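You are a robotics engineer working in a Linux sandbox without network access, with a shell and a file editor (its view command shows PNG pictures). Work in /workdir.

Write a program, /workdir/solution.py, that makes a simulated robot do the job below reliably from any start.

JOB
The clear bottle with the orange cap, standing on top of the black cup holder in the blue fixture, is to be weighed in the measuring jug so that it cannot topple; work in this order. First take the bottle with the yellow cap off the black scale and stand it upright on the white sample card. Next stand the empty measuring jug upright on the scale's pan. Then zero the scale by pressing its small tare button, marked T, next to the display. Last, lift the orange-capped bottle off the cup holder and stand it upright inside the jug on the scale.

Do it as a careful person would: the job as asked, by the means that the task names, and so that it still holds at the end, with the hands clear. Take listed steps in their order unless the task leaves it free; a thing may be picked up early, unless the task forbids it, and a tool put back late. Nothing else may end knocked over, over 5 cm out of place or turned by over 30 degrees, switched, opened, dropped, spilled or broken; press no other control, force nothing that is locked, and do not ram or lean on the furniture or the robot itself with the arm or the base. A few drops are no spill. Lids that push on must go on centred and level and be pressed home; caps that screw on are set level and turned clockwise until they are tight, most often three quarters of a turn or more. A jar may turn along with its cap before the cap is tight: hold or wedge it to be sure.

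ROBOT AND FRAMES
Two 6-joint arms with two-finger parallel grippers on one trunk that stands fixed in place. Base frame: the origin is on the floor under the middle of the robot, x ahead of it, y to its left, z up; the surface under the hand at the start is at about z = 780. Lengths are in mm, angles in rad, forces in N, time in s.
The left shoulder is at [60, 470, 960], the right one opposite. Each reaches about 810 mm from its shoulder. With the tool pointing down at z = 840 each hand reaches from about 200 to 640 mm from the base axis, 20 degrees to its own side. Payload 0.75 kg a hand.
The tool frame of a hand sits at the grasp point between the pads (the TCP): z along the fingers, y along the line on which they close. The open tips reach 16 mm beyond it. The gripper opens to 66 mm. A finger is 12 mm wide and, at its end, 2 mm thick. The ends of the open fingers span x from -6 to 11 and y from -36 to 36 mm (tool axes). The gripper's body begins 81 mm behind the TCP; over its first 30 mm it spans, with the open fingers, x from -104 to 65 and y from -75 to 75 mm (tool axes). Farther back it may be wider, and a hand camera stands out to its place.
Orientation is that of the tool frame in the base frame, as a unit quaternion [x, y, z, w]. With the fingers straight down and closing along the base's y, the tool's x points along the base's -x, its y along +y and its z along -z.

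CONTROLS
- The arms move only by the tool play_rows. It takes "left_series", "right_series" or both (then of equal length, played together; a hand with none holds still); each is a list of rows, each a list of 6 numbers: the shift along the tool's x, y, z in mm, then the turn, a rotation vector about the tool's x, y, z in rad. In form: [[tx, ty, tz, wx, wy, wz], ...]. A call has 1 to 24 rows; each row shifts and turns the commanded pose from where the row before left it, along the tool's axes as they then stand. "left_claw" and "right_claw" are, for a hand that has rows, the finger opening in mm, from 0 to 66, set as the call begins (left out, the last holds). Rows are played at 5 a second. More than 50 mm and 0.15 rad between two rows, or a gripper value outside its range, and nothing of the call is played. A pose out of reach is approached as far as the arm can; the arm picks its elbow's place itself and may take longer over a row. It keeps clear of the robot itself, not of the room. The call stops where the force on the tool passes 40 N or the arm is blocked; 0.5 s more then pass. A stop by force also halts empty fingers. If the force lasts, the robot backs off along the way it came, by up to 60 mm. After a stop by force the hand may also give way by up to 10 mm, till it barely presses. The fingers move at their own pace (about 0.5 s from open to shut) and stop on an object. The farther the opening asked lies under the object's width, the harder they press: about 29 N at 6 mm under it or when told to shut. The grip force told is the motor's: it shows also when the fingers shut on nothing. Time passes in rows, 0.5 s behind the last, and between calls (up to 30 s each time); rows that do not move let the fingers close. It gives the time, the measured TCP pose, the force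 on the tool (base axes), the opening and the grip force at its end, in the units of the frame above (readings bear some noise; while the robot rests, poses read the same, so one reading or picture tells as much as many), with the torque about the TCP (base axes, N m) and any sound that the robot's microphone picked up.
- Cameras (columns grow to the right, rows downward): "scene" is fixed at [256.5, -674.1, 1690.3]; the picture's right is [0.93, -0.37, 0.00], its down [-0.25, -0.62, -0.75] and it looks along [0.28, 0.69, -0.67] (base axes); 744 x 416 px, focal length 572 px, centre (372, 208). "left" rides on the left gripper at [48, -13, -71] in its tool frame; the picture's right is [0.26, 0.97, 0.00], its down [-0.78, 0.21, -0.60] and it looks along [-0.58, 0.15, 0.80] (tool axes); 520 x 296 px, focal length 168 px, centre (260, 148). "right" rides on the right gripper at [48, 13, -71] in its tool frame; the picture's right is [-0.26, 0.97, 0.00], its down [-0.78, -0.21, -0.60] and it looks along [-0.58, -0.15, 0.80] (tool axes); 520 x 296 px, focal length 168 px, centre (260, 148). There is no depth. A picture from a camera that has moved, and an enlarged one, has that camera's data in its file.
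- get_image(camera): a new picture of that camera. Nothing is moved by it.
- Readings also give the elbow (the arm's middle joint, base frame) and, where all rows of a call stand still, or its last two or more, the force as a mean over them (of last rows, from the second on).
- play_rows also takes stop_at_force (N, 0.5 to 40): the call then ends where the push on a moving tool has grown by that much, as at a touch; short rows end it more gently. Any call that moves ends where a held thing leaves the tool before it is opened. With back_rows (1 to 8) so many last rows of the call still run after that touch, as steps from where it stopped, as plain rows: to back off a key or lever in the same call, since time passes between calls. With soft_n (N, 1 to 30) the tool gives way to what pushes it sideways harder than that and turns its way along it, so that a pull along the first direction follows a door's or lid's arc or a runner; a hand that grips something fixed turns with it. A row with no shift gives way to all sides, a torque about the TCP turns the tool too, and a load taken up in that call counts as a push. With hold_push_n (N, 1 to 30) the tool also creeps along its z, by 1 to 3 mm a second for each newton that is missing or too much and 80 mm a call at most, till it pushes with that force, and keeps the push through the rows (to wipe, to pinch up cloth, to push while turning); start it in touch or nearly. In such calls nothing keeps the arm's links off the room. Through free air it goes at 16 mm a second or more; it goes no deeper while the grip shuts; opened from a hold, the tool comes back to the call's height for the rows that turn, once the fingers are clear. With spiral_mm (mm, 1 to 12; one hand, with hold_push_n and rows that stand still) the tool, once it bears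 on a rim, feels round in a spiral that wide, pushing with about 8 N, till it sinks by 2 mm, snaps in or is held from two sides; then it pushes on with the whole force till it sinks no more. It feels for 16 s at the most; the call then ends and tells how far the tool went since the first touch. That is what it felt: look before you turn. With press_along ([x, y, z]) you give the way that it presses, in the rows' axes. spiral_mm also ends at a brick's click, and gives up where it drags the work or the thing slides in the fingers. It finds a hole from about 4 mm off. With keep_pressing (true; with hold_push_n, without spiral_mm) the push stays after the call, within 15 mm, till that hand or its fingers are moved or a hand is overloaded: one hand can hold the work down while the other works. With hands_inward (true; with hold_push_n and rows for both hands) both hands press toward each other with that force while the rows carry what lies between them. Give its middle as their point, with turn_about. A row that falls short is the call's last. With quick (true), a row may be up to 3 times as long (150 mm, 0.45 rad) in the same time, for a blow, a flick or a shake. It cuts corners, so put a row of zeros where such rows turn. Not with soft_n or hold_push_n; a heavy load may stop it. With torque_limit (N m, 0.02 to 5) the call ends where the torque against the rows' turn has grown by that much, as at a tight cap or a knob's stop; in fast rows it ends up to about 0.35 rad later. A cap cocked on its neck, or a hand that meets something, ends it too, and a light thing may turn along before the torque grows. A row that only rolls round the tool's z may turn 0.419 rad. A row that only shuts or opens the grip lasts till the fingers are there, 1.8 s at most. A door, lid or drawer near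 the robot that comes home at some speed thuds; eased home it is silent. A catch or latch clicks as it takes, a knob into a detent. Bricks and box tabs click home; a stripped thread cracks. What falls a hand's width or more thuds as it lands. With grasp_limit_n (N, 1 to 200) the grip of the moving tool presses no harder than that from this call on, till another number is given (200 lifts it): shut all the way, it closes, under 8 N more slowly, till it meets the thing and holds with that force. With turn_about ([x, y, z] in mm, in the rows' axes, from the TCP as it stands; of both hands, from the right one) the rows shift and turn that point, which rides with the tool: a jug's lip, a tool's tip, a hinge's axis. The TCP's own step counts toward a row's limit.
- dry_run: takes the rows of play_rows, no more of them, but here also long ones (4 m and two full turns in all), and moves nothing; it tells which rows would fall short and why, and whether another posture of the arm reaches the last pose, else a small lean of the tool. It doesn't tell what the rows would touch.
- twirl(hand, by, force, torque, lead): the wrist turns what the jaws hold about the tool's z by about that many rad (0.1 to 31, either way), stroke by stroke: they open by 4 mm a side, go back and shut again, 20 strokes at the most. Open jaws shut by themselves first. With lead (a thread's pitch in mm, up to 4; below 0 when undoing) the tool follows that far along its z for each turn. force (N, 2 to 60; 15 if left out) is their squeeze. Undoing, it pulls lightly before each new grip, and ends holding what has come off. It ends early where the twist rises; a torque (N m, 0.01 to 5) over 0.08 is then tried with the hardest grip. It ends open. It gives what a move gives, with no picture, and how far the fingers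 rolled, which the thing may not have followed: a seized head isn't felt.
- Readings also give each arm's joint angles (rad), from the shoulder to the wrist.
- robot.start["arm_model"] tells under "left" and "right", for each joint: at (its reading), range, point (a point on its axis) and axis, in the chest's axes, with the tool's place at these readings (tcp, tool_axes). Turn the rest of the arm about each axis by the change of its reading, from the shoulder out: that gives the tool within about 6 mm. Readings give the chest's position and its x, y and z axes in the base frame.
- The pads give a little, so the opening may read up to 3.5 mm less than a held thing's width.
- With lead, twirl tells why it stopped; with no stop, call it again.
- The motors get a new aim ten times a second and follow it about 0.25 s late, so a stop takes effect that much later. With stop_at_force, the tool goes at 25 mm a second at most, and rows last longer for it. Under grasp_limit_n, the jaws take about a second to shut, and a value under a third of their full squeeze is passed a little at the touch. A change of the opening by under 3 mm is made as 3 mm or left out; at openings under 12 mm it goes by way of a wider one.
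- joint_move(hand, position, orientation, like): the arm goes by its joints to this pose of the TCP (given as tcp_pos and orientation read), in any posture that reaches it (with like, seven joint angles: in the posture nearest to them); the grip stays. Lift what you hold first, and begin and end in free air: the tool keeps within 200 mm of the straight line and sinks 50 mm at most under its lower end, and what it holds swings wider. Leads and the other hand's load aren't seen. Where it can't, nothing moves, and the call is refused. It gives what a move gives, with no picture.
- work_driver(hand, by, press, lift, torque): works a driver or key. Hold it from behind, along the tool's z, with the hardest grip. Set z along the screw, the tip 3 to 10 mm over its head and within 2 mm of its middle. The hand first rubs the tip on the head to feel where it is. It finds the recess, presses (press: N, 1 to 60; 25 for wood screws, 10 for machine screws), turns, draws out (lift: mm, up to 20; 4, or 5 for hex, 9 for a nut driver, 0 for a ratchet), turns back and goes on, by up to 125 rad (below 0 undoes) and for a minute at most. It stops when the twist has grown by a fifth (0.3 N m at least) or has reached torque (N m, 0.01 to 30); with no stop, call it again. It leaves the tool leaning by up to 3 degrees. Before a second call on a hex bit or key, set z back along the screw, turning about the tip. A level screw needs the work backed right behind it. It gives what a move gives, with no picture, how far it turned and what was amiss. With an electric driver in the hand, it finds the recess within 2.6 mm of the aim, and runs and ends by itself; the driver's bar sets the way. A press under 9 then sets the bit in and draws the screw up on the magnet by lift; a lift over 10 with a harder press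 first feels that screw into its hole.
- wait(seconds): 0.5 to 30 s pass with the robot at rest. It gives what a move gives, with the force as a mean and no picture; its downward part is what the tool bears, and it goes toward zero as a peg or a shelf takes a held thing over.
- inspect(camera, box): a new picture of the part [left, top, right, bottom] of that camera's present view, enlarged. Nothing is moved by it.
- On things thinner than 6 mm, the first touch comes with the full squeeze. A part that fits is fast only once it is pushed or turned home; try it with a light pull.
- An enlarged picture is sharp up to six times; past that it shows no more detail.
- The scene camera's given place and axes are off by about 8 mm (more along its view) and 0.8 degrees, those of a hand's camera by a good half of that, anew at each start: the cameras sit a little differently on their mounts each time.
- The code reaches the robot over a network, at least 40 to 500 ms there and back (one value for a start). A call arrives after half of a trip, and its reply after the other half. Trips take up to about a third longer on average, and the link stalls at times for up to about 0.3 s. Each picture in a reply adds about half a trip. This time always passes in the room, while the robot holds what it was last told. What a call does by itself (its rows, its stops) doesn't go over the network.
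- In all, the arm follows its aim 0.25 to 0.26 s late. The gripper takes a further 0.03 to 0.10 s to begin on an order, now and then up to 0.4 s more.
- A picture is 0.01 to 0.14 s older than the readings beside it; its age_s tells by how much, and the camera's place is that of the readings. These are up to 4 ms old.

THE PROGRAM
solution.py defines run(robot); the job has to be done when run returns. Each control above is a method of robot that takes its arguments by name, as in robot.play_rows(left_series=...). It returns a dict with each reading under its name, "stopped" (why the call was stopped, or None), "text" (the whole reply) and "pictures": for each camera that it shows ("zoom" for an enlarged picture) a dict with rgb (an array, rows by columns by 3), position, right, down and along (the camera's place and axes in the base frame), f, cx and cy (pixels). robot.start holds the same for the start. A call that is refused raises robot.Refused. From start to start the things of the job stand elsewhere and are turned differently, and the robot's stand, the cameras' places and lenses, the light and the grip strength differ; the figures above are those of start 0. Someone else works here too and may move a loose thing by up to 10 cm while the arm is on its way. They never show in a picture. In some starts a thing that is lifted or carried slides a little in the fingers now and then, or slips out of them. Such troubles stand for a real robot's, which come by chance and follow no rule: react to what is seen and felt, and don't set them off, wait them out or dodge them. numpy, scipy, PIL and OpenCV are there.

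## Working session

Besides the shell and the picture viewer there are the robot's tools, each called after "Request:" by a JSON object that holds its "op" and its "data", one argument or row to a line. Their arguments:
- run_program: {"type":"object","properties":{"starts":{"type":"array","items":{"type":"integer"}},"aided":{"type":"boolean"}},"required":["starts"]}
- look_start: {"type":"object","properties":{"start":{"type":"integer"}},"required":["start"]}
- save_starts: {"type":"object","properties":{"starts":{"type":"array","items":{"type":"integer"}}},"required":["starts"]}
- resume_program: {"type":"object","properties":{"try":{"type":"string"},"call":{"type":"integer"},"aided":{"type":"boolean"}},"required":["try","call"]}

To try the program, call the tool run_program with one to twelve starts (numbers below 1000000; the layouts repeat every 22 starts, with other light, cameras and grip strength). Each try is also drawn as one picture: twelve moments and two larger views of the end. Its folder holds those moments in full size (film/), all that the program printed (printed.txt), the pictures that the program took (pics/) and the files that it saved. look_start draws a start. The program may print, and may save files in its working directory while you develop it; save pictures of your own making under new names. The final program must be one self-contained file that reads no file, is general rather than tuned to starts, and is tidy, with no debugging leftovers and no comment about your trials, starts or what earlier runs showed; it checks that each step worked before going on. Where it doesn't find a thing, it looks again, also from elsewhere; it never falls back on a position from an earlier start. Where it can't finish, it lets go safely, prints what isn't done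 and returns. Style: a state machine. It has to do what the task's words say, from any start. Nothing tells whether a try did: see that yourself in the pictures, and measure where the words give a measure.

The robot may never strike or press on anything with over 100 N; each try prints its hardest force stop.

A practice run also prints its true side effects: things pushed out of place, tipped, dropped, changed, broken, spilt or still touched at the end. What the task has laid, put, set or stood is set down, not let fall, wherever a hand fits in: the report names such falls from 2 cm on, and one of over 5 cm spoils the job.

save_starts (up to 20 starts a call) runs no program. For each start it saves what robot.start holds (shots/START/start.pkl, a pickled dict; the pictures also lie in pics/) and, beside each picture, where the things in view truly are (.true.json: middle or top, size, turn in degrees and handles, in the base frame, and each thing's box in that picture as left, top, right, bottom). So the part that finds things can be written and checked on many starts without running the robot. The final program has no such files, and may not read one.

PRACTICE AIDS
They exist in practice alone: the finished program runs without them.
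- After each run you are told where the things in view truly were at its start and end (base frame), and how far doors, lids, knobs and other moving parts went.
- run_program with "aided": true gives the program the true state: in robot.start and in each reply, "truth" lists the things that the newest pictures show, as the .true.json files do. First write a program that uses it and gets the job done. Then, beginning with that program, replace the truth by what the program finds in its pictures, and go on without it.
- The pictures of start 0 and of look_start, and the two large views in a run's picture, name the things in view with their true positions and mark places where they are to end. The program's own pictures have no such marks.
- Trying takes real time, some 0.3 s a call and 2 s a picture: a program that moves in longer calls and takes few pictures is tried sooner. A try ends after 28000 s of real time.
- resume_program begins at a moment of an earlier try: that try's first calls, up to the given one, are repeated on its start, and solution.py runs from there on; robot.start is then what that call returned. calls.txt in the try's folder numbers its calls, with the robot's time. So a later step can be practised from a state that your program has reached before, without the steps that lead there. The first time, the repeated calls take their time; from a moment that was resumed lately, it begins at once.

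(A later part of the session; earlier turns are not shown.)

```bash
cd /workdir && cat src/20_kinematics.py src/30_world.py src/40_arm.py src/50_eyes.py
```

```text
# -------------------------------------------------------------------------------- kinematics

SIDES = ("left", "right")
SHOULDER = {"left": np.array([60.0, 470.0, 960.0]), "right": np.array([60.0, -470.0, 960.0])}
JOINT_SIGNS = {"left": np.array([-1, 1, 1, -1, 1, -1]), "right": np.ones(6)}
UPPER_ARM, FOREARM, HAND, ELBOW_OFFSET = 305.9, 300.0, 199.7, 0.196
JOINT_RANGE = np.array([[-2.6, -1.7, 0.48, -1.6, -1.7, -2.75], [2.6, 1.15, 2.9, 1.6, 2.1, 2.75]])

Posture = namedtuple("Posture", "elbow wrist tcp axes")


class Stance(namedtuple("Stance", "tcp pitch turn bank", defaults=(0.0, 0.0))):
    """A true pose of a hand. The fingers lean by pitch from straight down towards the heading,
    which is the direction from the shoulder plus turn, and by bank to the left of it."""

    def shifted(self, by):
        return self._replace(tcp=self.tcp + by)

    def towards(self, other, share):
        return Stance(*(a + share * (b - a) for a, b in zip(self, other)))

    def distance(self, other):
        turning = max(abs(a - b) for a, b in zip(self[1:], other[1:]))
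        return max(np.linalg.norm(other.tcp - self.tcp), 200 * turning)


def forward(side, joints):
    waist = turn_z(joints[0])
    fore = waist @ turn_y(joints[1] + joints[2])
    axes = fore @ turn_z(joints[3]) @ turn_y(joints[4]) @ turn_z(joints[5])
    elbow = SHOULDER[side] + UPPER_ARM * (waist @ turn_y(joints[1] + ELBOW_OFFSET))[:, 2]
    wrist = elbow + FOREARM * fore[:, 2]
    return Posture(elbow, wrist, wrist + HAND * axes[:, 2], axes)


def inverse(side, tcp, axes):
    """The joint angles for a pose, with the elbow up and the forearm rolled least."""
    wrist = tcp - HAND * axes[:, 2] - SHOULDER[side]
    cosine = (wrist @ wrist - UPPER_ARM ** 2 - FOREARM ** 2) / (2 * UPPER_ARM * FOREARM)
    bend = np.arccos(np.clip(cosine, -1, 1))
    lean = (np.arctan2(np.hypot(wrist[0], wrist[1]), wrist[2])
            - np.arctan2(FOREARM * np.sin(bend), UPPER_ARM + FOREARM * np.cos(bend)))
    rest = (turn_z(bearing(wrist)) @ turn_y(lean + bend)).T @ axes
    roll = np.arctan2(np.sign(rest[0, 2]) * rest[1, 2], abs(rest[0, 2]) + 1e-9)
    rest = turn_z(roll).T @ rest
    return np.array([bearing(wrist), lean - ELBOW_OFFSET, bend + ELBOW_OFFSET, roll,
                     np.arctan2(rest[0, 2], rest[2, 2]), np.arctan2(rest[1, 0], rest[1, 1])])


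# ------------------------------------------------------------------- what is known of the room

# A camera as the readings give it: "scene" in the base frame, that of a hand in its tool frame.
Camera = namedtuple("Camera", "name joints place axes")
Sighting = namedtuple("Sighting", "camera spot local weights")

# What may be off, and by how much as a rule: the scene camera's axes and place,
# and for each arm its place, its joint angles and the axes of its camera.
ARM_DOUBT = [5.0] * 3 + [0.012] * 3 + [0.04] * 3 + [0.005] * 3
DOUBT = np.array([0.009] * 3 + [6.0, 6.0, 10.0] + ARM_DOUBT + ARM_DOUBT)
ERRORS_OF = {"scene": slice(0, 6), "left": slice(6, 18), "right": slice(18, 30)}


class World:
    """Where the things are, and how far the cameras and arms lie from their readings.

    Each stay of a thing in one place is a spot. Spots and errors are fitted to all sightings.
    """

    def __init__(self):
        self.errors = np.zeros(len(DOUBT))
        self.spots, self.heights, self.sightings = np.zeros((0, 3)), [], []
        self.spot_of, self.yaw_of = {}, {}

    def __contains__(self, kind):
        return kind in self.spot_of

    def __getitem__(self, kind):
        if kind not in self:
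            raise Setback(f"{kind.name} has not been found")
        return np.append(self.spots[self.spot_of[kind]], self.yaw_of[kind])

    def put(self, kind, pose):
        """Begin a new stay of a thing, of which only the height is taken as sure."""
        self.spot_of[kind], self.yaw_of[kind] = len(self.spots), pose[3]
        self.spots = np.vstack([self.spots, pose[:3]])
        self.heights.append(pose[2])

    def forget(self, kind):
        self.spot_of.pop(kind, None)

    def seen_by(self, name, kind=None):
        """How often a camera has seen anything, or a thing in its present place."""
        return sum(sighting.camera.name == name and (kind is None or sighting.spot == self.spot_of[kind])
                   for sighting in self.sightings)

    def pan(self):
        return in_frame(PAN_ON_SCALE, self[SCALE])

    def ground(self, point):
        """The height of what lies under a point."""
        for kind, size, middle, z in ((SCALE, SCALE_SIZE, SCALE_MIDDLE, PAN_Z),
                                      (CARD, CARD_SIZE, 0, CARD_Z)):
            if kind in self:
                local = (point[:3] - self[kind][:3]) @ turn_z(self[kind][3]) - (middle, 0, 0)
                if (np.abs(local[:2]) < np.divide(size, 2)).all():
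                    return z
        return TABLE_Z

    def posture(self, side, joints, errors=None):
        """Where an arm truly is when its joints read so."""
        own = (self.errors if errors is None else errors)[ERRORS_OF[side]]
        *points, axes = forward(side, joints + own[3:9])
        return Posture(*(point + own[:3] for point in points), axes)

    def heading(self, side, stance):
        return bearing(stance.tcp - self.errors[ERRORS_OF[side]][:3] - SHOULDER[side]) + stance.turn

    def axes(self, side, stance):
        return turn_z(self.heading(side, stance)) @ turn_x(stance.bank) @ turn_y(np.pi - stance.pitch)

    def joints(self, side, stance):
        """What an arm's joints read when it truly has this stance, or None if it can't."""
        own = self.errors[ERRORS_OF[side]]
        joints = inverse(side, stance.tcp - own[:3], self.axes(side, stance))
        straight_and_rolled = abs(joints[4]) < 0.35 and abs(joints[3]) > 1e-3
        if straight_and_rolled or (joints < JOINT_RANGE[0]).any() or (joints > JOINT_RANGE[1]).any():
            return None
        return joints - own[3:9]

    def locate(self, camera, errors=None):
        """The true place and axes of a camera."""
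        own = (self.errors if errors is None else errors)[ERRORS_OF[camera.name]]
        if camera.name == "scene":
            return camera.place + camera.axes @ own[3:], camera.axes @ turn_by(own[:3])
        posture = self.posture(camera.name, camera.joints, errors)
        axes = posture.axes @ turn_by(own[9:])
        return posture.tcp + axes @ camera.place, axes @ camera.axes

    def sight(self, kind, camera, view, pose):
        """Note that a view shows a thing at this pose."""
        local = view.local(pose[:3])
        distance, pixel = np.linalg.norm(local), 1 / view.pixels_per_mm(pose[:3])
        sideways = np.hypot(0.7, 0.5 * pixel + (0 if camera.name == "scene" else 0.003 * distance))
        lengthways = 1 + distance * (0.012 + 0.7 * pixel / kind.fine.size)
        along = local / distance
        across = unit(np.cross(along, (0, 1, 0)))
        weights = np.array([across / sideways, np.cross(along, across) / sideways, along / lengthways])
        self.sightings.append(Sighting(camera, self.spot_of[kind], local, weights))

    def misfits(self, state):
        """How far the sightings, the errors and the heights lie from what is to be expected."""
        errors, spots = state[:len(DOUBT)] * DOUBT, state[len(DOUBT):].reshape(-1, 3)
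        rows, last = [], None
        for camera, spot, local, weights in self.sightings:
            if camera is not last:
                last, (place, axes) = camera, self.locate(camera, errors)
            rows.append(weights @ ((spots[spot] - place) @ axes - local))
        return np.concatenate([*rows, state[:len(DOUBT)], (spots[:, 2] - self.heights) / 0.7,
                               (spots - self.spots)[:, :2].ravel() / 200])

    def solve(self):
        """Gauss-Newton steps that trust a sighting the less, the worse it agrees with the rest."""
        state = np.concatenate([self.errors / DOUBT, self.spots.ravel()])
        count = 3 * len(self.sightings)
        for _ in range(2):
            misfits, slopes = self.misfits(state), approx_fprime(state, self.misfits, 1e-4)
            trust = np.ones(len(misfits))
            for _ in range(8):
                step = np.linalg.solve(slopes.T * trust @ slopes, -slopes.T @ (trust * misfits))
                left = (misfits + slopes @ step)[:count].reshape(-1, 3)
                trust[:count] = np.repeat(1 / (1 + (left ** 2).sum(1) / 9), 3)
            state = state + step
        self.errors, self.spots = state[:len(DOUBT)] * DOUBT, state[len(DOUBT):].reshape(-1, 3)


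# ------------------------------------------------------------------------------------ motion

OPEN, SHUT = 66, 0
PAD = np.array([2.5, 0.0, 0.0])
# How far the soft joints come to rest from their aim after turning backwards and forwards.
USUAL_LAG = np.array([[0.004, 0.028, 0.017, 0.002, 0.010, 0.002],
                      [-0.003, 0.002, -0.002, -0.002, -0.003, -0.004]])


class Arm:
    """Moves one arm to true stances, aiming off by what its joints are found to lag."""

    def __init__(self, robot, world, side):
        self.robot, self.world, self.side = robot, world, side
        self.lag, self.direction = USUAL_LAG.copy(), np.zeros(6)
        self.stance, self.holding = None, False
        self.read(robot.start)
        self.aim = self.joints

    def read(self, reply):
        angles = np.delete(reply[self.side + "_joint angles"], 2)
        self.joints = angles * JOINT_SIGNS[self.side]
        self.width = reply[self.side + "_grip_width"]

    def posture(self):
        return self.world.posture(self.side, self.joints)

    def joints_for(self, stance):
        joints = self.world.joints(self.side, stance)
        if joints is None:
            raise Setback(f"the {self.side} hand does not reach")
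        return joints

    def aims_for(self, goals):
        """The aims that bring the joints to these goals, one after the other."""
        reached, aims = self.joints, []
        for goal in goals:
            moving = np.abs(goal - reached) > 0.0015
            self.direction = np.where(moving, np.sign(goal - reached), self.direction)
            reached = np.where(moving, goal, reached)
            aims.append(goal - self.lag.mean(0) - self.direction * (self.lag[1] - self.lag[0]) / 2)
        return aims

    def learn(self, goal):
        error = np.clip(self.joints - goal, -0.02, 0.02)
        self.lag += error * [self.direction < 0, self.direction > 0]
        self.lag = np.clip(self.lag, USUAL_LAG - 0.04, USUAL_LAG + 0.04)

    def check(self, reply):
        """Take in a reply and raise a setback if its call was cut short."""
        self.read(reply)
        short = any("out of reach" in key for key in reply)
        if reply["stopped"] or short:
            self.aim, self.direction = self.joints, np.zeros(6)
            self.stance = self.stance and self.stance._replace(tcp=self.posture().tcp)
            raise Setback(f"the {self.side} arm was stopped: {reply['stopped'] or 'out of reach'}")

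    def play(self, aims, claw=None):
        """Play the rows that lead the commanded pose through these aims."""
        poses = [forward(self.side, self.aim)]
        for aim in aims:
            pieces = int(np.abs(aim - self.aim) @ (19, 19, 13, 8, 8, 8)) + 1
            poses += [forward(self.side, step) for step in np.linspace(self.aim, aim, pieces + 1)[1:]]
            self.aim = aim
        rows = [[*map(float, (b.tcp - a.tcp) @ a.axes),
                 *map(float, Rotation.from_matrix(a.axes.T @ b.axes).as_rotvec())]
                for a, b in zip(poses, poses[1:])]
        grip = {} if claw is None else {self.side + "_claw": claw}
        for first in range(0, len(rows), 24):
            self.check(self.robot.play_rows(**{self.side + "_series": rows[first:first + 24]}, **grip))

    def jump(self, stance):
        """Go by the joints, through free air, to a stance."""
        goal = self.joints_for(stance)
        aim = self.aims_for([goal])[0]
        pose = forward(self.side, aim)
        reply = self.robot.joint_move(
            hand=self.side, position=pose.tcp.tolist(),
            orientation=Rotation.from_matrix(pose.axes).as_quat().tolist(),
            like=np.insert(aim * JOINT_SIGNS[self.side], 2, 0.0).tolist())
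        self.aim, self.stance = aim, stance
        self.check(reply)

    def glide(self, stance, pace=20.0, learning=True):
        """Go straight to a stance, starting and ending softly, at about `pace` mm a row."""
        count = int(self.stance.distance(stance) / pace) + 2
        shares = (1 - np.cos(np.arange(1, count + 1) * np.pi / count)) / 2
        goals = [self.joints_for(self.stance.towards(stance, share)) for share in shares]
        self.play(self.aims_for(goals))
        self.stance = stance
        if learning:
            self.learn(goals[-1])

    def miss(self):
        return self.posture().tcp - self.stance.tcp

    def settle(self, stance, pace=20.0, within=2.0):
        """Go to a stance and correct until the hand is truly there."""
        self.glide(stance, pace)
        for _ in range(3):
            if np.linalg.norm(self.miss()) < within:
                return
            self.glide(stance)
        if np.linalg.norm(self.miss()) > 7:
            raise Setback(f"something holds the {self.side} hand back")

    def touch_down(self, depth, step=4.0):
        """Sink in short steps until the hand has twice failed to follow."""
        stuck = 0
        for _ in range(int(depth / step)):
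            before = self.posture().tcp[2]
            self.glide(self.stance.shifted(-step * UP), learning=False)
            stuck = stuck + 1 if before - self.posture().tcp[2] < 0.4 * step else 0
            if stuck >= 2 and self.miss()[2] > 1.5 * step:
                return
        raise Setback(f"the {self.side} hand met nothing on its way down")

    def relax(self):
        """Stop pressing on anything, and stay."""
        self.direction = np.zeros(6)
        self.stance = self.stance._replace(tcp=self.posture().tcp)
        self.play(self.aims_for([self.joints]))

    def claw(self, opening):
        self.play([self.aim] * 3, opening)


# -------------------------------------------------------------------------------- perception

class Eyes:
    """Takes pictures and keeps the world up to date with what they show."""

    def __init__(self, robot, world):
        self.robot, self.world = robot, world
        self.mount_shift, self.mount_score = {}, Counter()
        self.yaw_detail, self.cameras, self.views = Counter(), {}, {}
        self.seen = set()

    def take(self, arm=None, box=None):
        """A new view, or an enlarged part of it, from an arm's camera or the scene camera."""
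        name = arm.side if arm else "scene"
        if box is None:
            picture = self.robot.get_image(camera=name)["pictures"][name]
        else:
            picture = self.robot.inspect(camera=name, box=box)["pictures"]["zoom"]
        place = np.array(picture["position"], float)
        axes = np.array([picture["right"], picture["down"], picture["along"]], float).T
        view = View(picture, place, axes)
        if arm:
            tool = forward(name, arm.joints)
            view.place, view.axes = (place - tool.tcp) @ tool.axes, tool.axes.T @ axes
            if box is None:
                self.find_fingers(arm, view)
            view.place = view.place - self.mount_shift.get(name, 0)
            for side in (-1, 1):
                view.hide((FINGER_CORNERS - (0, (OPEN - arm.width) / 2, 0)) * (1, side, 1))
        camera = Camera(name, arm.joints if arm else None, view.place, view.axes)
        view.place, view.axes = self.world.locate(camera)
        if box is None:
            self.cameras[name], self.views[name] = camera, view
        return camera, view

    def find_fingers(self, arm, view):
        """Tell from the open fingers how a hand's camera sits on its mount."""
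        if self.mount_score[arm.side] < 1.6 and arm.width > OPEN - 1:
            shift, score = finger_offset(view)
            if score > max(1.2, self.mount_score[arm.side]):
                self.mount_shift[arm.side], self.mount_score[arm.side] = shift, score

    def enlarge(self, arm, view, points):
        """An enlarged view of the part of a view where these points show."""
        pixels = view.project(np.reshape(points, (-1, 3)))
        middle, half = pixels.mean(0), np.maximum(0.6 * np.ptp(pixels, axis=0) + 6, 30)
        middle = np.clip(middle, 0, view.size)
        corners = np.clip([middle - half, middle + half], 0, view.size)
        return self.take(arm, [int(edge) for edge in corners.ravel()])

    def expects(self, side, stance, kind):
        """How much of a thing a hand's camera would show from a stance."""
        view = copy.copy(self.views[side])
        joints = self.world.joints(side, stance)
        view.place, view.axes = self.world.locate(self.cameras[side]._replace(joints=joints))
        return kind.shown(view, self.world[kind]) if kind in self.world else 0.0

    def heights(self, kind):
        """The heights at which a thing may stand, its last one first."""
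        grounds = {YELLOW: (PAN_Z, CARD_Z), JUG: (TABLE_Z, PAN_Z),
                   ORANGE: (HOLDER_Z, PAN_Z + JUG_FLOOR)}.get(kind, (TABLE_Z,))
        heights = [ground + kind.height for ground in grounds]
        if kind in self.world:
            heights.sort(key=lambda z: abs(z - self.world[kind][2]))
        return heights

    def grounded(self, kind, view, pose):
        """The pose on the same line of sight at which the thing stands on something, or None."""
        sight = pose[:3] - view.place
        for ground in sorted((HOLDER_Z, PAN_Z + JUG_FLOOR, PAN_Z, CARD_Z, TABLE_Z),
                             key=lambda z: abs(z + kind.height - pose[2])):
            rise = ground + kind.height - pose[2]
            point = pose[:3] + (rise * UP if abs(sight[2]) < 0.25 * np.linalg.norm(sight)
                                else sight * rise / sight[2])
            if (ground in self.grounds(kind, point)
                    and np.linalg.norm(point - pose[:3]) < 15 + 0.2 * np.linalg.norm(sight)):
                return np.append(point, pose[3])
        return None

    def grounds(self, kind, point):
        """What a thing could be standing on at a point."""
        if kind in (SCALE, CARD):
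            return [TABLE_Z]
        grounds = [self.world.ground(point)]
        if kind is ORANGE:
            if JUG in self.world and apart(point, self.world[JUG]) < 35:
                grounds = [self.world.ground(self.world[JUG]) + JUG_FLOOR]
            grounds.append(HOLDER_Z)
        return grounds

    def search(self, kind, view, area):
        """The fits of a thing in those parts of an area that a view shows."""
        fits = []
        for z in self.heights(kind):
            if not fits or abs(z - fits[0][0][2]) > 40:
                fits += kind.fits(view, area, z, 8 if area is WORK_AREA else 3)
        return fits

    @staticmethod
    def discrepancy(camera, view, pose, off):
        """The size of an offset, of which a camera tells the part along its view but poorly."""
        along = unit(pose[:3] - view.place)
        return np.linalg.norm(off - along * (off @ along) * (0.97 if camera.name == "scene" else 0.6))

    def note(self, kind, camera, view, pose, slack):
        """Record a sighting. If it lies more than `slack` from the thing, that has been moved."""
        off = self.world[kind][:3] - pose[:3] if kind in self.world else None
        if off is None or self.discrepancy(camera, view, pose, off) > slack:
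            standing = self.grounded(kind, view, pose)
            if standing is None:
                return
            self.world.put(kind, standing)
            self.yaw_detail[kind] = 0
        detail = view.pixels_per_mm(pose[:3])
        if detail > 0.5 * self.yaw_detail[kind]:
            self.world.yaw_of[kind], self.yaw_detail[kind] = pose[3], detail
        if camera.name != "scene" or not self.world.seen_by("scene", kind):
            self.world.sight(kind, camera, view, pose)
        self.seen.add(kind)

    def watch(self, kind, view):
        """Check with the scene camera that a thing is where it was, or else search for it."""
        watched = kind in self.world and self.world.seen_by("scene", kind)
        if watched:
            pose, score = kind.fine.refine(view, self.world[kind], 1.5)
            if apart(pose, self.world[kind]) < 3.5 and kind.accepts(view, pose, score):
                self.seen.add(kind)
                return
        area = around(self.world[kind], 130) if kind in self.world else WORK_AREA
        hints = [(pose, 1.25 * score) for pose, score in self.search(kind, view, area)]
        for _ in range(2):
            hint = kind.best(view, hints)
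            if hint is None:
                return
            camera, zoom = self.enlarge(None, view, kind.fine.placed([hint], view.place))
            pose = kind.best(zoom, kind.fits(zoom, around(hint, 10), hint[2], 2))
            if pose is not None:
                self.note(kind, camera, zoom, pose, 3.5 if watched else 8)
                return
            hints = [fit for fit in hints if apart(fit[0], hint) > 30]

    def spot(self, kind, camera, view):
        """Look for a thing in the view of a hand's camera."""
        if kind in self.world:
            middles = [self.world[kind]]
        else:
            middles = itertools.product(*(np.arange(low + 120, high, 240) for low, high in WORK_AREA))
        fits = []
        for middle in middles:
            area = around(middle, 130)
            if view.shows([(x, y, self.heights(kind)[0]) for x in np.linspace(*area[0], 5)
                           for y in np.linspace(*area[1], 5)]) > 0.1:
                fits += self.search(kind, view, area)
        if kind in self.world and kind.shown(view, self.world[kind]):
            fits.append(kind.fine.refine(view, self.world[kind], 4, loose=True))
        pose = kind.best(view, fits)
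        if pose is not None:
            sure = kind not in self.seen and self.world.seen_by(camera.name) >= 6
            slack = 7 + 0.02 * np.linalg.norm(pose[:3] - view.place) if sure else np.inf
            self.note(kind, camera, view, pose, slack)

    def look(self, arm=None, kinds=KINDS):
        """Look for standing things with the scene camera and, if given, an arm's own."""
        self.seen = set()
        view = self.take()[1]
        for kind in kinds:
            self.watch(kind, view)
        if arm:
            camera, view = self.take(arm)
            for kind in kinds:
                self.spot(kind, camera, view)
        if self.world.sightings:
            self.world.solve()
        return self.seen

    def reads_zero(self, arm):
        """Whether the scale's display shows zero to a hand's camera, or else to the scene's."""
        frame = in_frame(rectangle(*DISPLAY_SIZE), self.world[SCALE])
        for own in (arm, None):
            view = self.take(own)[1]
            if view.shows(frame) > 0.9:
                zoom = self.enlarge(own, view, in_frame(rectangle(90, 140), self.world[SCALE]))[1]
                pose = DISPLAY.refine(zoom, self.world[SCALE], 3, loose=True)[0]
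                if reads_zero(display_ink(zoom, pose)):
                    return True
        return False
```

```bash
cd /workdir && cat src/60_plan.py src/70_job.py
```

```text
# ---------------------------------------------------------------------------------- planning

# The hand as balls (x, y, z, radius) in the tool frame: fingers, body, camera and its counterpart.
FINGER_BALLS = np.array([(2.5, 33, 8, 9), (2.5, 42, -15, 17), (2.5, 52, -50, 24)])
BODY_BALLS = np.array([(0, 42, -108, 34), (0, -42, -108, 34), (48, 0, -86, 27), (-40, 0, -102, 24),
                       (-80, 0, -102, 26), (0, 0, -150, 40), (0, 0, -200, 40)])
FIXTURE_RADIUS, FIXTURE_TOP = 225.0, HOLDER_Z + 12
PLATFORM_FRONT, PLATFORM_TOP, COLUMN_RADIUS = 178.0, 835.0, 64.0
SAFE_Z, SAFE_RADIUS = 1120.0, 430.0
HOVER, CLEARANCE = 70.0, 18.0

# A hold on a thing: the stance that takes it, and the thing's offset and yaw in the heading's frame.
Grip = namedtuple("Grip", "kind side stance offset yaw")


def in_front(side, heading, radius, z, pitch=0.0):
    """A stance given from the shoulder; the heading counts towards the robot's middle."""
    tcp = SHOULDER[side] + radius * level(heading * (1 if side == "right" else -1))
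    return Stance(np.array([tcp[0], tcp[1], z]), pitch)


def body(kind, pose):
    """A standing thing as upright cylinders (x, y, radius, bottom, top)."""
    foot = pose[2] - kind.height
    if kind is JUG:
        spout, handle = in_frame([(-50, 0, 0), (85, 0, 0)], pose)
        return np.array([(*pose[:2], JUG_RIM_RADIUS + 1, foot, pose[2]),
                         (*spout[:2], 22, pose[2] - 30, pose[2]),
                         (*handle[:2], 19, foot + 30, pose[2] - 9)])
    return np.array([(*pose[:2], BOTTLE_RADIUS, foot, pose[2] - 20),
                     (*pose[:2], CAP_RADIUS, foot, pose[2] + CAP_HEIGHT / 2)])


def gap(cylinders, others):
    """The least room between two sets of upright cylinders."""
    a, b = cylinders[:, None], others[None]
    sideways = np.linalg.norm(a[..., :2] - b[..., :2], axis=-1) - a[..., 2] - b[..., 2]
    return np.maximum(sideways, np.maximum(a[..., 3] - b[..., 4], b[..., 3] - a[..., 4])).min()


def as_cylinders(centres, radii):
    return np.c_[centres[:, :2], radii, centres[:, 2] - radii, centres[:, 2] + radii]


class Planner:
    """Chooses stances and ways that the arms reach and that keep clear of everything."""

    def __init__(self, world):
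        self.world = world
        self.fixture = None

    def obstacles(self, *but):
        rows = [body(kind, self.world[kind]) for kind in (JUG, YELLOW, ORANGE)
                if kind in self.world and kind not in but]
        if self.fixture is not None and "fixture" not in but:
            rows.append([(*self.fixture[:2], FIXTURE_RADIUS, TABLE_Z, FIXTURE_TOP)])
        return np.vstack([(0, 0, 0, -1, 0), *rows])

    def room(self, side, stance, obstacles, grip=None, opening=OPEN):
        """How clear an arm, with what it holds, stays of obstacles and of the robot's stand."""
        joints = self.world.joints(side, stance)
        if joints is None:
            return -np.inf
        arm = self.world.posture(side, joints)
        fingers = FINGER_BALLS - (0, (OPEN - opening) / 2, 0, 0)
        balls = np.vstack([fingers, fingers * (1, -1, 1, 1), BODY_BALLS])
        hand = as_cylinders(arm.tcp + balls[:, :3] @ arm.axes.T, balls[:, 3])
        if grip:
            hand = np.vstack([hand, body(grip.kind, self.carried(grip, stance))])
        stand = np.array([(*SHOULDER[side][:2], COLUMN_RADIUS, 0, 1000),
                          (PLATFORM_FRONT - 1e5, 0, 1e5, 0, PLATFORM_TOP)])
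        forearm = as_cylinders(np.linspace(arm.wrist, arm.elbow, 5), np.full(5, 40))
        return min(gap(hand, np.vstack([obstacles, stand])), gap(forearm, obstacles))

    def room_along(self, side, stances, obstacles, grip=None):
        least = np.inf
        for a, b in zip(stances, stances[1:]):
            for share in np.linspace(0, 1, int(a.distance(b) / 30) + 2):
                least = min(least, self.room(side, a.towards(b, share), obstacles, grip))
                if least < 0:
                    return least
        return least

    def backed(self, side, stance, by=HOVER):
        """The stance drawn back along its fingers."""
        return stance.shifted(-by * self.world.axes(side, stance)[:, 2])

    def hover(self, side, stance):
        """Where the hand waits before it goes to a stance, and where it returns to."""
        for by in (HOVER, 0.65 * HOVER):
            hover = self.backed(side, stance, by)
            if self.world.joints(side, hover) is not None:
                break
        return hover

    def gate(self, side, stance):
        """The stance nearest to this one from which the arm can swing freely."""
        out = (stance.tcp - SHOULDER[side]) * (1, 1, 0)
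        radius = np.clip(np.linalg.norm(out), 250 + 130 * np.sin(stance.pitch), SAFE_RADIUS)
        tcp = SHOULDER[side] + radius * unit(out)
        return stance._replace(tcp=np.array([tcp[0], tcp[1], max(SAFE_Z, stance.tcp[2])]))

    def way_in(self, side, stance):
        hover = self.hover(side, stance)
        return [self.gate(side, hover), hover, stance]

    def stance_for(self, side, point, offset, pitch, turn, bank=0.0):
        """The stance at which the point lies at an offset, in the heading's frame, from the TCP."""
        stance = Stance(point[:3], pitch, turn, bank)
        for _ in range(5):
            stance = stance._replace(tcp=point[:3] - turn_z(self.world.heading(side, stance)) @ offset)
        return stance

    def carried(self, grip, stance):
        """The pose of a held thing."""
        heading = self.world.heading(grip.side, stance)
        return np.append(stance.tcp + turn_z(heading) @ grip.offset, heading + grip.yaw)

    def holding(self, grip, point, turn):
        """The stance that holds a thing at a point."""
        return self.stance_for(grip.side, point, grip.offset, grip.stance.pitch, turn, grip.stance.bank)

    def grip(self, kind, side, pitch, turn=0.0, flank=0):
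        """A bottle is taken by its cap, the jug by its wall on the hand's left or right flank."""
        pose = self.world[kind]
        bank = -flank * deg(3.5)
        axes = turn_x(bank) @ turn_y(np.pi - pitch)
        if kind is JUG:
            offset = axes @ PAD + (0, -flank * (JUG_RIM_RADIUS - 1.5), 13)
        else:
            offset = axes @ (PAD + (0, 0, 3))
        stance = self.stance_for(side, pose, offset, pitch, turn, bank)
        return Grip(kind, side, stance, offset, pose[3] - self.world.heading(side, stance))

    def regrip(self, grip):
        """The same hold on the thing as it now stands."""
        stance = grip.stance
        return self.grip(grip.kind, grip.side, stance.pitch, stance.turn, -np.sign(stance.bank))

    def grips(self, kind):
        """The holds on a thing that can be reached, with what speaks against each."""
        if kind is JUG:
            choices = itertools.product(SIDES, deg([0, 15, 30, 42]), deg(np.arange(-90, 91, 15)), (-1, 1))
        else:
            choices = itertools.product(SIDES, deg([30, 45, 60, 70, 78, 84, 90]))
        obstacles = self.obstacles(kind)
        for choice in choices:
            grip = self.grip(kind, *choice)
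            if kind is not JUG or self.on_plain_wall(grip):
                cost = self.cost(grip.side, grip.stance, obstacles)
                if cost < np.inf:
                    yield cost, grip

    @staticmethod
    def on_plain_wall(grip, margin=0.0):
        """Whether the fingers keep clear of the jug's handle and spout."""
        return deg(42) - margin < abs(wrap(grip.yaw - bearing(-grip.offset))) < deg(125) + margin

    def cost(self, side, stance, obstacles):
        """What speaks against working in a stance: little room, a long reach or an odd posture."""
        stances = [stance, stance.shifted(28 * UP), self.hover(side, stance)]
        room = min(self.room(side, each, obstacles) for each in stances)
        if room < 4:
            return np.inf
        stretch = min(self.world.joints(side, each)[2] for each in stances)
        return (4 * max(0, 40 - room) + 150 * max(0, 0.9 - stretch) + 30 * stance.pitch
                + 15 * abs(stance.turn))

    def handle_misfit(self, yaw):
        """How far the jug's handle or spout would reach into the way of the later steps."""
        pan = self.world.pan()
        from_hand = abs(wrap(yaw - bearing(SHOULDER["right"] - pan)))
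        from_button = abs(wrap(yaw - bearing(in_frame(BUTTON_ON_SCALE, self.world[SCALE]) - pan)))
        return max(abs(from_hand - deg(95)) - deg(30), deg(85) - from_button, 0)

    def set_downs(self, grip, point):
        """The stances that stand a held thing at a point, the best first, with their costs."""
        obstacles = self.obstacles(grip.kind, *([JUG] if grip.kind is ORANGE else []))
        options = []
        for turn in deg(np.arange(-135, 136, 15)) if grip.kind is JUG else [0.0]:
            stance = self.holding(grip, point, turn)
            awkward = self.handle_misfit(self.carried(grip, stance)[3]) if grip.kind is JUG else 0
            if awkward < deg(15) or apart(point, self.world.pan()) > 30:
                cost = self.cost(grip.side, stance, obstacles)
                if cost < np.inf:
                    options.append((cost + 300 * awkward + 10 * abs(turn - grip.stance.turn), stance))
        return sorted(options, key=lambda option: option[0])

    def route(self, grip, start, end):
        """The lowest and shortest way for a held thing from over one stance to over another."""
        obstacles = self.obstacles(grip.kind)
        foot_at = lambda stance: self.carried(grip, stance)[2] - grip.kind.height
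        lowest = max(PAN_Z + 26, foot_at(end) + 26)
        aside = np.cross(UP, end.tcp - start.tcp) / max(apart(start.tcp, end.tcp), 1)
        best = (4, None)
        for foot, detour in sorted(itertools.product((lowest, 880, 955, 1010, 1060),
                                                     (0, -70, 70, -140, 140, -210, 210)),
                                   key=lambda way: 2 * way[0] + abs(way[1])):
            if foot < lowest:
                continue
            first, last = (stance.shifted((foot - foot_at(stance)) * UP) for stance in (start, end))
            way = [first, first.towards(last, 0.5).shifted(detour * aside), last]
            if detour and not all(low < v < high for v, (low, high) in zip(way[1].tcp, CLEAR_AREA)):
                continue
            room = self.room_along(grip.side, way, obstacles, grip)
            best = max(best, (room, way if detour else way[::2]), key=lambda option: option[0])
            if room > CLEARANCE:
                break
        return best[1]

    def transfer(self, kind, point):
        """The best hold by which one arm can take a thing to a point, or None."""
        options = [(cost + more, grip, end) for cost, grip in self.grips(kind)
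                   for more, end in self.set_downs(grip, point)[:1]]
        obstacles = self.obstacles(kind)
        for _, grip, end in sorted(options, key=lambda option: option[0])[:12]:
            if (self.room_along(grip.side, self.way_in(grip.side, grip.stance), obstacles) > 4
                    and (kind is ORANGE or self.route(grip, grip.stance, end))):
                return grip
        return None

    def button_presses(self):
        """The ways to put a corner of the shut fingers on the tare button, the best first."""
        button = in_frame(BUTTON_ON_SCALE, self.world[SCALE])
        obstacles, options = self.obstacles(), []
        for pitch, turn in itertools.product(deg([0, 12, 24, 36]), deg(np.arange(-135, 136, 15))):
            stance = self.on_button(button, pitch, turn)
            room = min(self.room("right", stance, obstacles, opening=SHUT),
                       self.room("right", stance.shifted(HOVER * UP), obstacles))
            if room > 2:
                options.append((4 * max(0, 35 - room) + 15 * abs(turn) - 10 * pitch, pitch, turn))
        return [option[1:] for option in sorted(options)]

    def on_button(self, button, pitch, turn):
        tip = turn_y(np.pi - pitch) @ (7.0 if pitch else PAD[0], 0, 15.5)
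        return self.stance_for("right", button, tip, pitch, turn)

    def parks(self, side, eye):
        """Stances out of the way, first those that hide least from the scene camera."""
        points = [self.world[kind][:3] for kind in KINDS if kind in self.world] * 12
        points += list(itertools.product((300, 420, 600, 750), range(-400, 401, 100), (850,)))
        sights = np.array(points) - eye
        sights /= np.linalg.norm(sights, axis=1, keepdims=True)

        def hidden(stance):
            arm = self.world.posture(side, self.world.joints(side, stance))
            hand = np.linspace(arm.wrist, arm.tcp - 60 * arm.axes[:, 2], 3)
            balls = np.vstack([np.linspace(SHOULDER[side], arm.elbow, 5),
                               np.linspace(arm.elbow, arm.wrist, 5), hand]) - eye
            off = np.linalg.norm(np.cross(balls[:, None], sights[None]), axis=-1)
            return np.clip((np.r_[[75] * 10, [130] * 3][:, None] - off) / 40, 0, 1).max(0).sum()

        return sorted((in_front(side, heading, radius, SAFE_Z) for heading in deg([-25, 0, -50, -70, 15])
                       for radius in (240, 330) if radius < 300 or heading > deg(-40)), key=hidden)


# ----------------------------------------------------------------------------------- the job

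class State(Enum):
    SURVEY = auto()
    CALIBRATE = auto()
    CLEAR_SCALE = auto()
    PLACE_JUG = auto()
    TARE = auto()
    PLACE_BOTTLE = auto()
    REVIEW = auto()
    RECOVER = auto()
    GIVE_UP = auto()
    DONE = auto()


STEPS = {State.CLEAR_SCALE: "stand the yellow-capped bottle on the card",
         State.PLACE_JUG: "stand the jug on the scale",
         State.TARE: "zero the scale",
         State.PLACE_BOTTLE: "stand the orange-capped bottle in the jug"}
VISITS_ALLOWED = 6


class Job:
    """The state machine. Each state does one thing, checks it and names the next state."""

    def __init__(self, robot):
        self.robot, self.world = robot, World()
        self.eyes, self.planner = Eyes(robot, self.world), Planner(self.world)
        self.arms = {side: Arm(robot, self.world, side) for side in SIDES}
        self.parked, self.grip, self.tared = set(), None, False

    def run(self):
        handlers = {State.SURVEY: self.survey, State.CALIBRATE: self.calibrate,
                    State.CLEAR_SCALE: self.clear_scale, State.PLACE_JUG: self.place_jug,
                    State.TARE: self.tare, State.PLACE_BOTTLE: self.place_bottle,
                    State.REVIEW: self.review, State.RECOVER: self.recover,
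                    State.GIVE_UP: self.give_up}
        state, visits = State.SURVEY, Counter()
        while state is not State.DONE:
            visits[state] += 1
            if visits[state] > VISITS_ALLOWED * (2 if state is State.RECOVER else 1):
                state = State.GIVE_UP
            try:
                state = handlers[state]()
            except (Setback, self.robot.Refused) as why:
                print(f"{state.name}: {why}")
                state = State.RECOVER

    # What is done so far.

    def stands_at(self, kind, point, within):
        return kind in self.world and apart(self.world[kind], point) < within

    def is_done(self, step):
        world = self.world
        if step is State.CLEAR_SCALE:
            return CARD in world and self.stands_at(YELLOW, world[CARD], 14)
        if step is State.TARE:
            return self.tared
        filled = (JUG in world and self.stands_at(ORANGE, world[JUG], 25)
                  and world[ORANGE][2] < HOLDER_Z)
        if step is State.PLACE_BOTTLE:
            return filled
        return (SCALE in world and self.stands_at(JUG, world.pan(), 20 if filled else 14)
                and (filled or self.planner.handle_misfit(world[JUG][3]) < deg(28)))

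    def next_step(self):
        if any(kind not in self.world for kind in KINDS):
            return State.RECOVER
        return next((step for step in STEPS if not self.is_done(step)), State.REVIEW)

    # The states.

    def survey(self):
        """Clear the scene camera's view and find the things."""
        for choice in range(3):
            self.park(choice)
            if len(self.eyes.look()) == len(KINDS):
                break
        return State.CALIBRATE

    def calibrate(self):
        """Let each hand look at the things from several sides, to learn where it truly is."""
        for side in SIDES:
            self.work_with(side)
            self.eyes.take(self.arms[side])
            for pitch, z in ((deg(15), 1180), (deg(50), 1130), (0.0, 1130)):
                self.look_from(side, pitch, z)
        if ORANGE in self.world and self.planner.fixture is None:
            self.planner.fixture = self.world[ORANGE]
        return self.next_step()

    def clear_scale(self):
        self.move(YELLOW, lambda: self.world[CARD][:3] * (1, 1, 0) + (CARD_Z + YELLOW.height) * UP)
        return self.next_step()

    def place_jug(self):
        self.tared = False
        self.move(JUG, lambda: self.world.pan() * (1, 1, 0) + (PAN_Z + JUG.height) * UP)
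        return self.next_step()

    def tare(self):
        """Press the button with the shut fingers and read the display."""
        presses = self.planner.button_presses()
        if not presses:
            raise Setback("the tare button cannot be reached")
        arm = self.work_with("right")

        def on_button():
            return self.planner.on_button(in_frame(BUTTON_ON_SCALE, self.world[SCALE]), *presses[0])

        self.go_to(arm, on_button().shifted(HOVER * UP))
        self.eyes.look(arm)
        if self.next_step() is not State.TARE:
            return self.next_step()
        arm.claw(SHUT)
        arm.glide(on_button().shifted(30 * UP), pace=12)
        arm.settle(on_button().shifted(12 * UP), pace=8, within=1.5)
        arm.touch_down(36)
        arm.glide(on_button().shifted(HOVER * UP), pace=15)
        arm.claw(OPEN)
        self.tared = self.eyes.reads_zero(arm)
        if not self.tared:
            raise Setback("the display does not show zero")
        return self.next_step()

    def place_bottle(self):
        self.move(ORANGE, lambda: self.world[JUG][:3] * (1, 1, 0) + (PAN_Z + JUG_FLOOR + ORANGE.height) * UP)
        return self.next_step()

    def review(self):
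        """With the hands clear, see that everything still stands."""
        self.park()
        self.eyes.look()
        if self.next_step() is not State.REVIEW:
            return self.next_step()
        print("The job is done.")
        return State.DONE

    def recover(self):
        """Get the hands free and clear, and look at everything afresh."""
        self.let_go()
        self.park()
        self.eyes.look()
        if any(kind not in self.world for kind in KINDS):
            return State.SURVEY
        return self.next_step()

    def give_up(self):
        for tidy_up in (self.let_go, self.park):
            try:
                tidy_up()
            except (Setback, self.robot.Refused) as why:
                print(f"{State.GIVE_UP.name}: {why}")
        for step, words in STEPS.items():
            if not self.is_done(step):
                print("Not done:", words)
        return State.DONE

    # The parts of the steps.

    def withdraw(self, arm):
        """Bring a hand up to where it can swing freely."""
        if arm.stance:
            gate = self.planner.gate(arm.side, arm.stance)
            if gate.distance(arm.stance) > 25:
                arm.glide(gate, pace=30)

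    def go_to(self, arm, stance):
        """Bring an empty hand, by way of free air, to a stance near the things."""
        near = arm.stance and arm.stance.distance(stance) < 25
        if not near:
            self.withdraw(arm)
            arm.jump(self.planner.gate(arm.side, stance))
        arm.settle(stance, pace=25, within=4)

    def park(self, choice=0, sides=SIDES):
        for side in sides:
            arm = self.arms[side]
            self.withdraw(arm)
            arm.jump(self.planner.parks(side, self.robot.start["pictures"]["scene"]["position"])[2 * choice])
            self.parked.add(side)

    def work_with(self, side):
        """Get the other arm out of the way."""
        self.park(sides=[other for other in SIDES if other != side and other not in self.parked])
        self.parked.discard(side)
        return self.arms[side]

    def look_from(self, side, pitch, z):
        """Look from the stance of this pitch and height that shows most of the things."""
        obstacles = self.planner.obstacles()
        stances = [in_front(side, heading, radius + 120 * np.sin(pitch), z, pitch)
                   for heading in deg(np.arange(0, 71, 10)) for radius in (240, 300, 360, 420)]
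        stances = [stance for stance in stances if self.planner.room(side, stance, obstacles) > 60]
        arm = self.arms[side]
        self.withdraw(arm)
        arm.jump(max(stances, key=lambda stance: sum(
            max(self.eyes.expects(side, stance, kind) - 0.6, 0) / (400 + apart(stance.tcp, self.world[kind]))
            for kind in KINDS if kind in self.world)))
        arm.claw(OPEN)
        self.eyes.look(arm)

    def move(self, kind, destination):
        """Pick a thing up and stand it where `destination` says at the time."""
        grip = self.planner.transfer(kind, destination())
        if grip is None:
            raise Setback(f"no hand can bring {kind.name} to its place")
        arm = self.work_with(grip.side)
        self.go_to(arm, self.planner.hover(grip.side, grip.stance))
        if kind not in self.eyes.look(arm):
            self.world.forget(kind)
            raise Setback(f"{kind.name} is not where it was")
        planned, grip = grip, self.planner.regrip(grip)
        if (planned.stance.distance(grip.stance) > 15 or not self.planner.set_downs(grip, destination())
                or kind is JUG and not self.planner.on_plain_wall(grip, deg(8))):
            return
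        self.pick_up(arm, grip)
        self.carry(arm, destination)
        self.put_down(arm, destination())

    def pick_up(self, arm, grip):
        arm.glide(self.planner.backed(arm.side, grip.stance, 42), pace=10)
        if np.linalg.norm(arm.miss()) > 4:
            arm.glide(arm.stance)
        arm.glide(self.planner.backed(arm.side, grip.stance, 14), pace=10)
        arm.settle(grip.stance, pace=6)
        arm.claw(SHUT)
        self.grip = grip
        self.world.forget(grip.kind)
        self.check_grip(arm)

    def check_grip(self, arm):
        low, high = (0.8, 9) if self.grip.kind is JUG else (30, 47)
        if not low < arm.width < high:
            raise Setback(f"{self.grip.kind.name} is not in the fingers")

    def carry(self, arm, destination):
        """Take the held thing to over its place, and follow if that is moved meanwhile."""
        grip, standing = self.grip, [kind for kind in KINDS if kind is not self.grip.kind]
        for _ in range(3):
            point = destination()
            ends = self.planner.set_downs(grip, point)
            way = ends and (self.way_from_holder(arm, ends[0][1]) if grip.kind is ORANGE
                            else self.planner.route(grip, arm.stance, ends[0][1]))
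            if not way:
                raise Setback(f"{grip.kind.name} cannot be brought to its place")
            for stance in way:
                arm.glide(stance, pace=16 if arm.stance.distance(stance) > 60 else 7)
                self.check_grip(arm)
            self.eyes.look(kinds=standing)
            if apart(point, destination()) < 10:
                return
        raise Setback(f"the place for {grip.kind.name} keeps moving")

    def way_from_holder(self, arm, end):
        """Straight up, back over the fixture, then across and down to just over the jug."""
        over = end.shifted((JUG_HEIGHT + 22) * UP)
        if apart(arm.stance.tcp, self.planner.fixture) > 40:
            return [over]
        lifted = arm.stance.shifted(18 * UP)
        drawn = self.planner.backed(arm.side, lifted, 45).shifted(18 * UP)
        return [lifted, drawn, over.shifted((drawn.tcp[2] - over.tcp[2]) * UP), over]

    def put_down(self, arm, point):
        """Lower the held thing until it stands, let go, draw back and look at it."""
        grip = self.grip
        end = self.planner.holding(grip, point, arm.stance.turn)
        if grip.kind is ORANGE:
            for height in (JUG_HEIGHT + 12, JUG_HEIGHT - 25, 65):
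                arm.settle(end.shifted(height * UP), pace=9, within=3)
                self.check_grip(arm)
        arm.settle(end.shifted(16 * UP), pace=8, within=3)
        arm.touch_down(44)
        self.release(arm)
        if grip.kind not in self.eyes.look(arm):
            self.world.forget(grip.kind)
            raise Setback(f"{grip.kind.name} is not seen standing")

    def release(self, arm):
        grip = self.grip
        arm.relax()
        pose = self.planner.carried(grip, arm.stance)
        pose[2] = self.eyes.grounds(grip.kind, pose)[0] + grip.kind.height
        arm.claw(OPEN)
        self.grip = None
        self.world.put(grip.kind, pose)
        arm.glide(self.planner.hover(arm.side, arm.stance.shifted(3 * UP)), pace=10)

    def let_go(self):
        if self.grip:
            arm = self.arms[self.grip.side]
            self.grip = None
            arm.claw(OPEN)
            arm.glide(self.planner.hover(arm.side, arm.stance), pace=10)


def run(robot):
    Job(robot).run()
```

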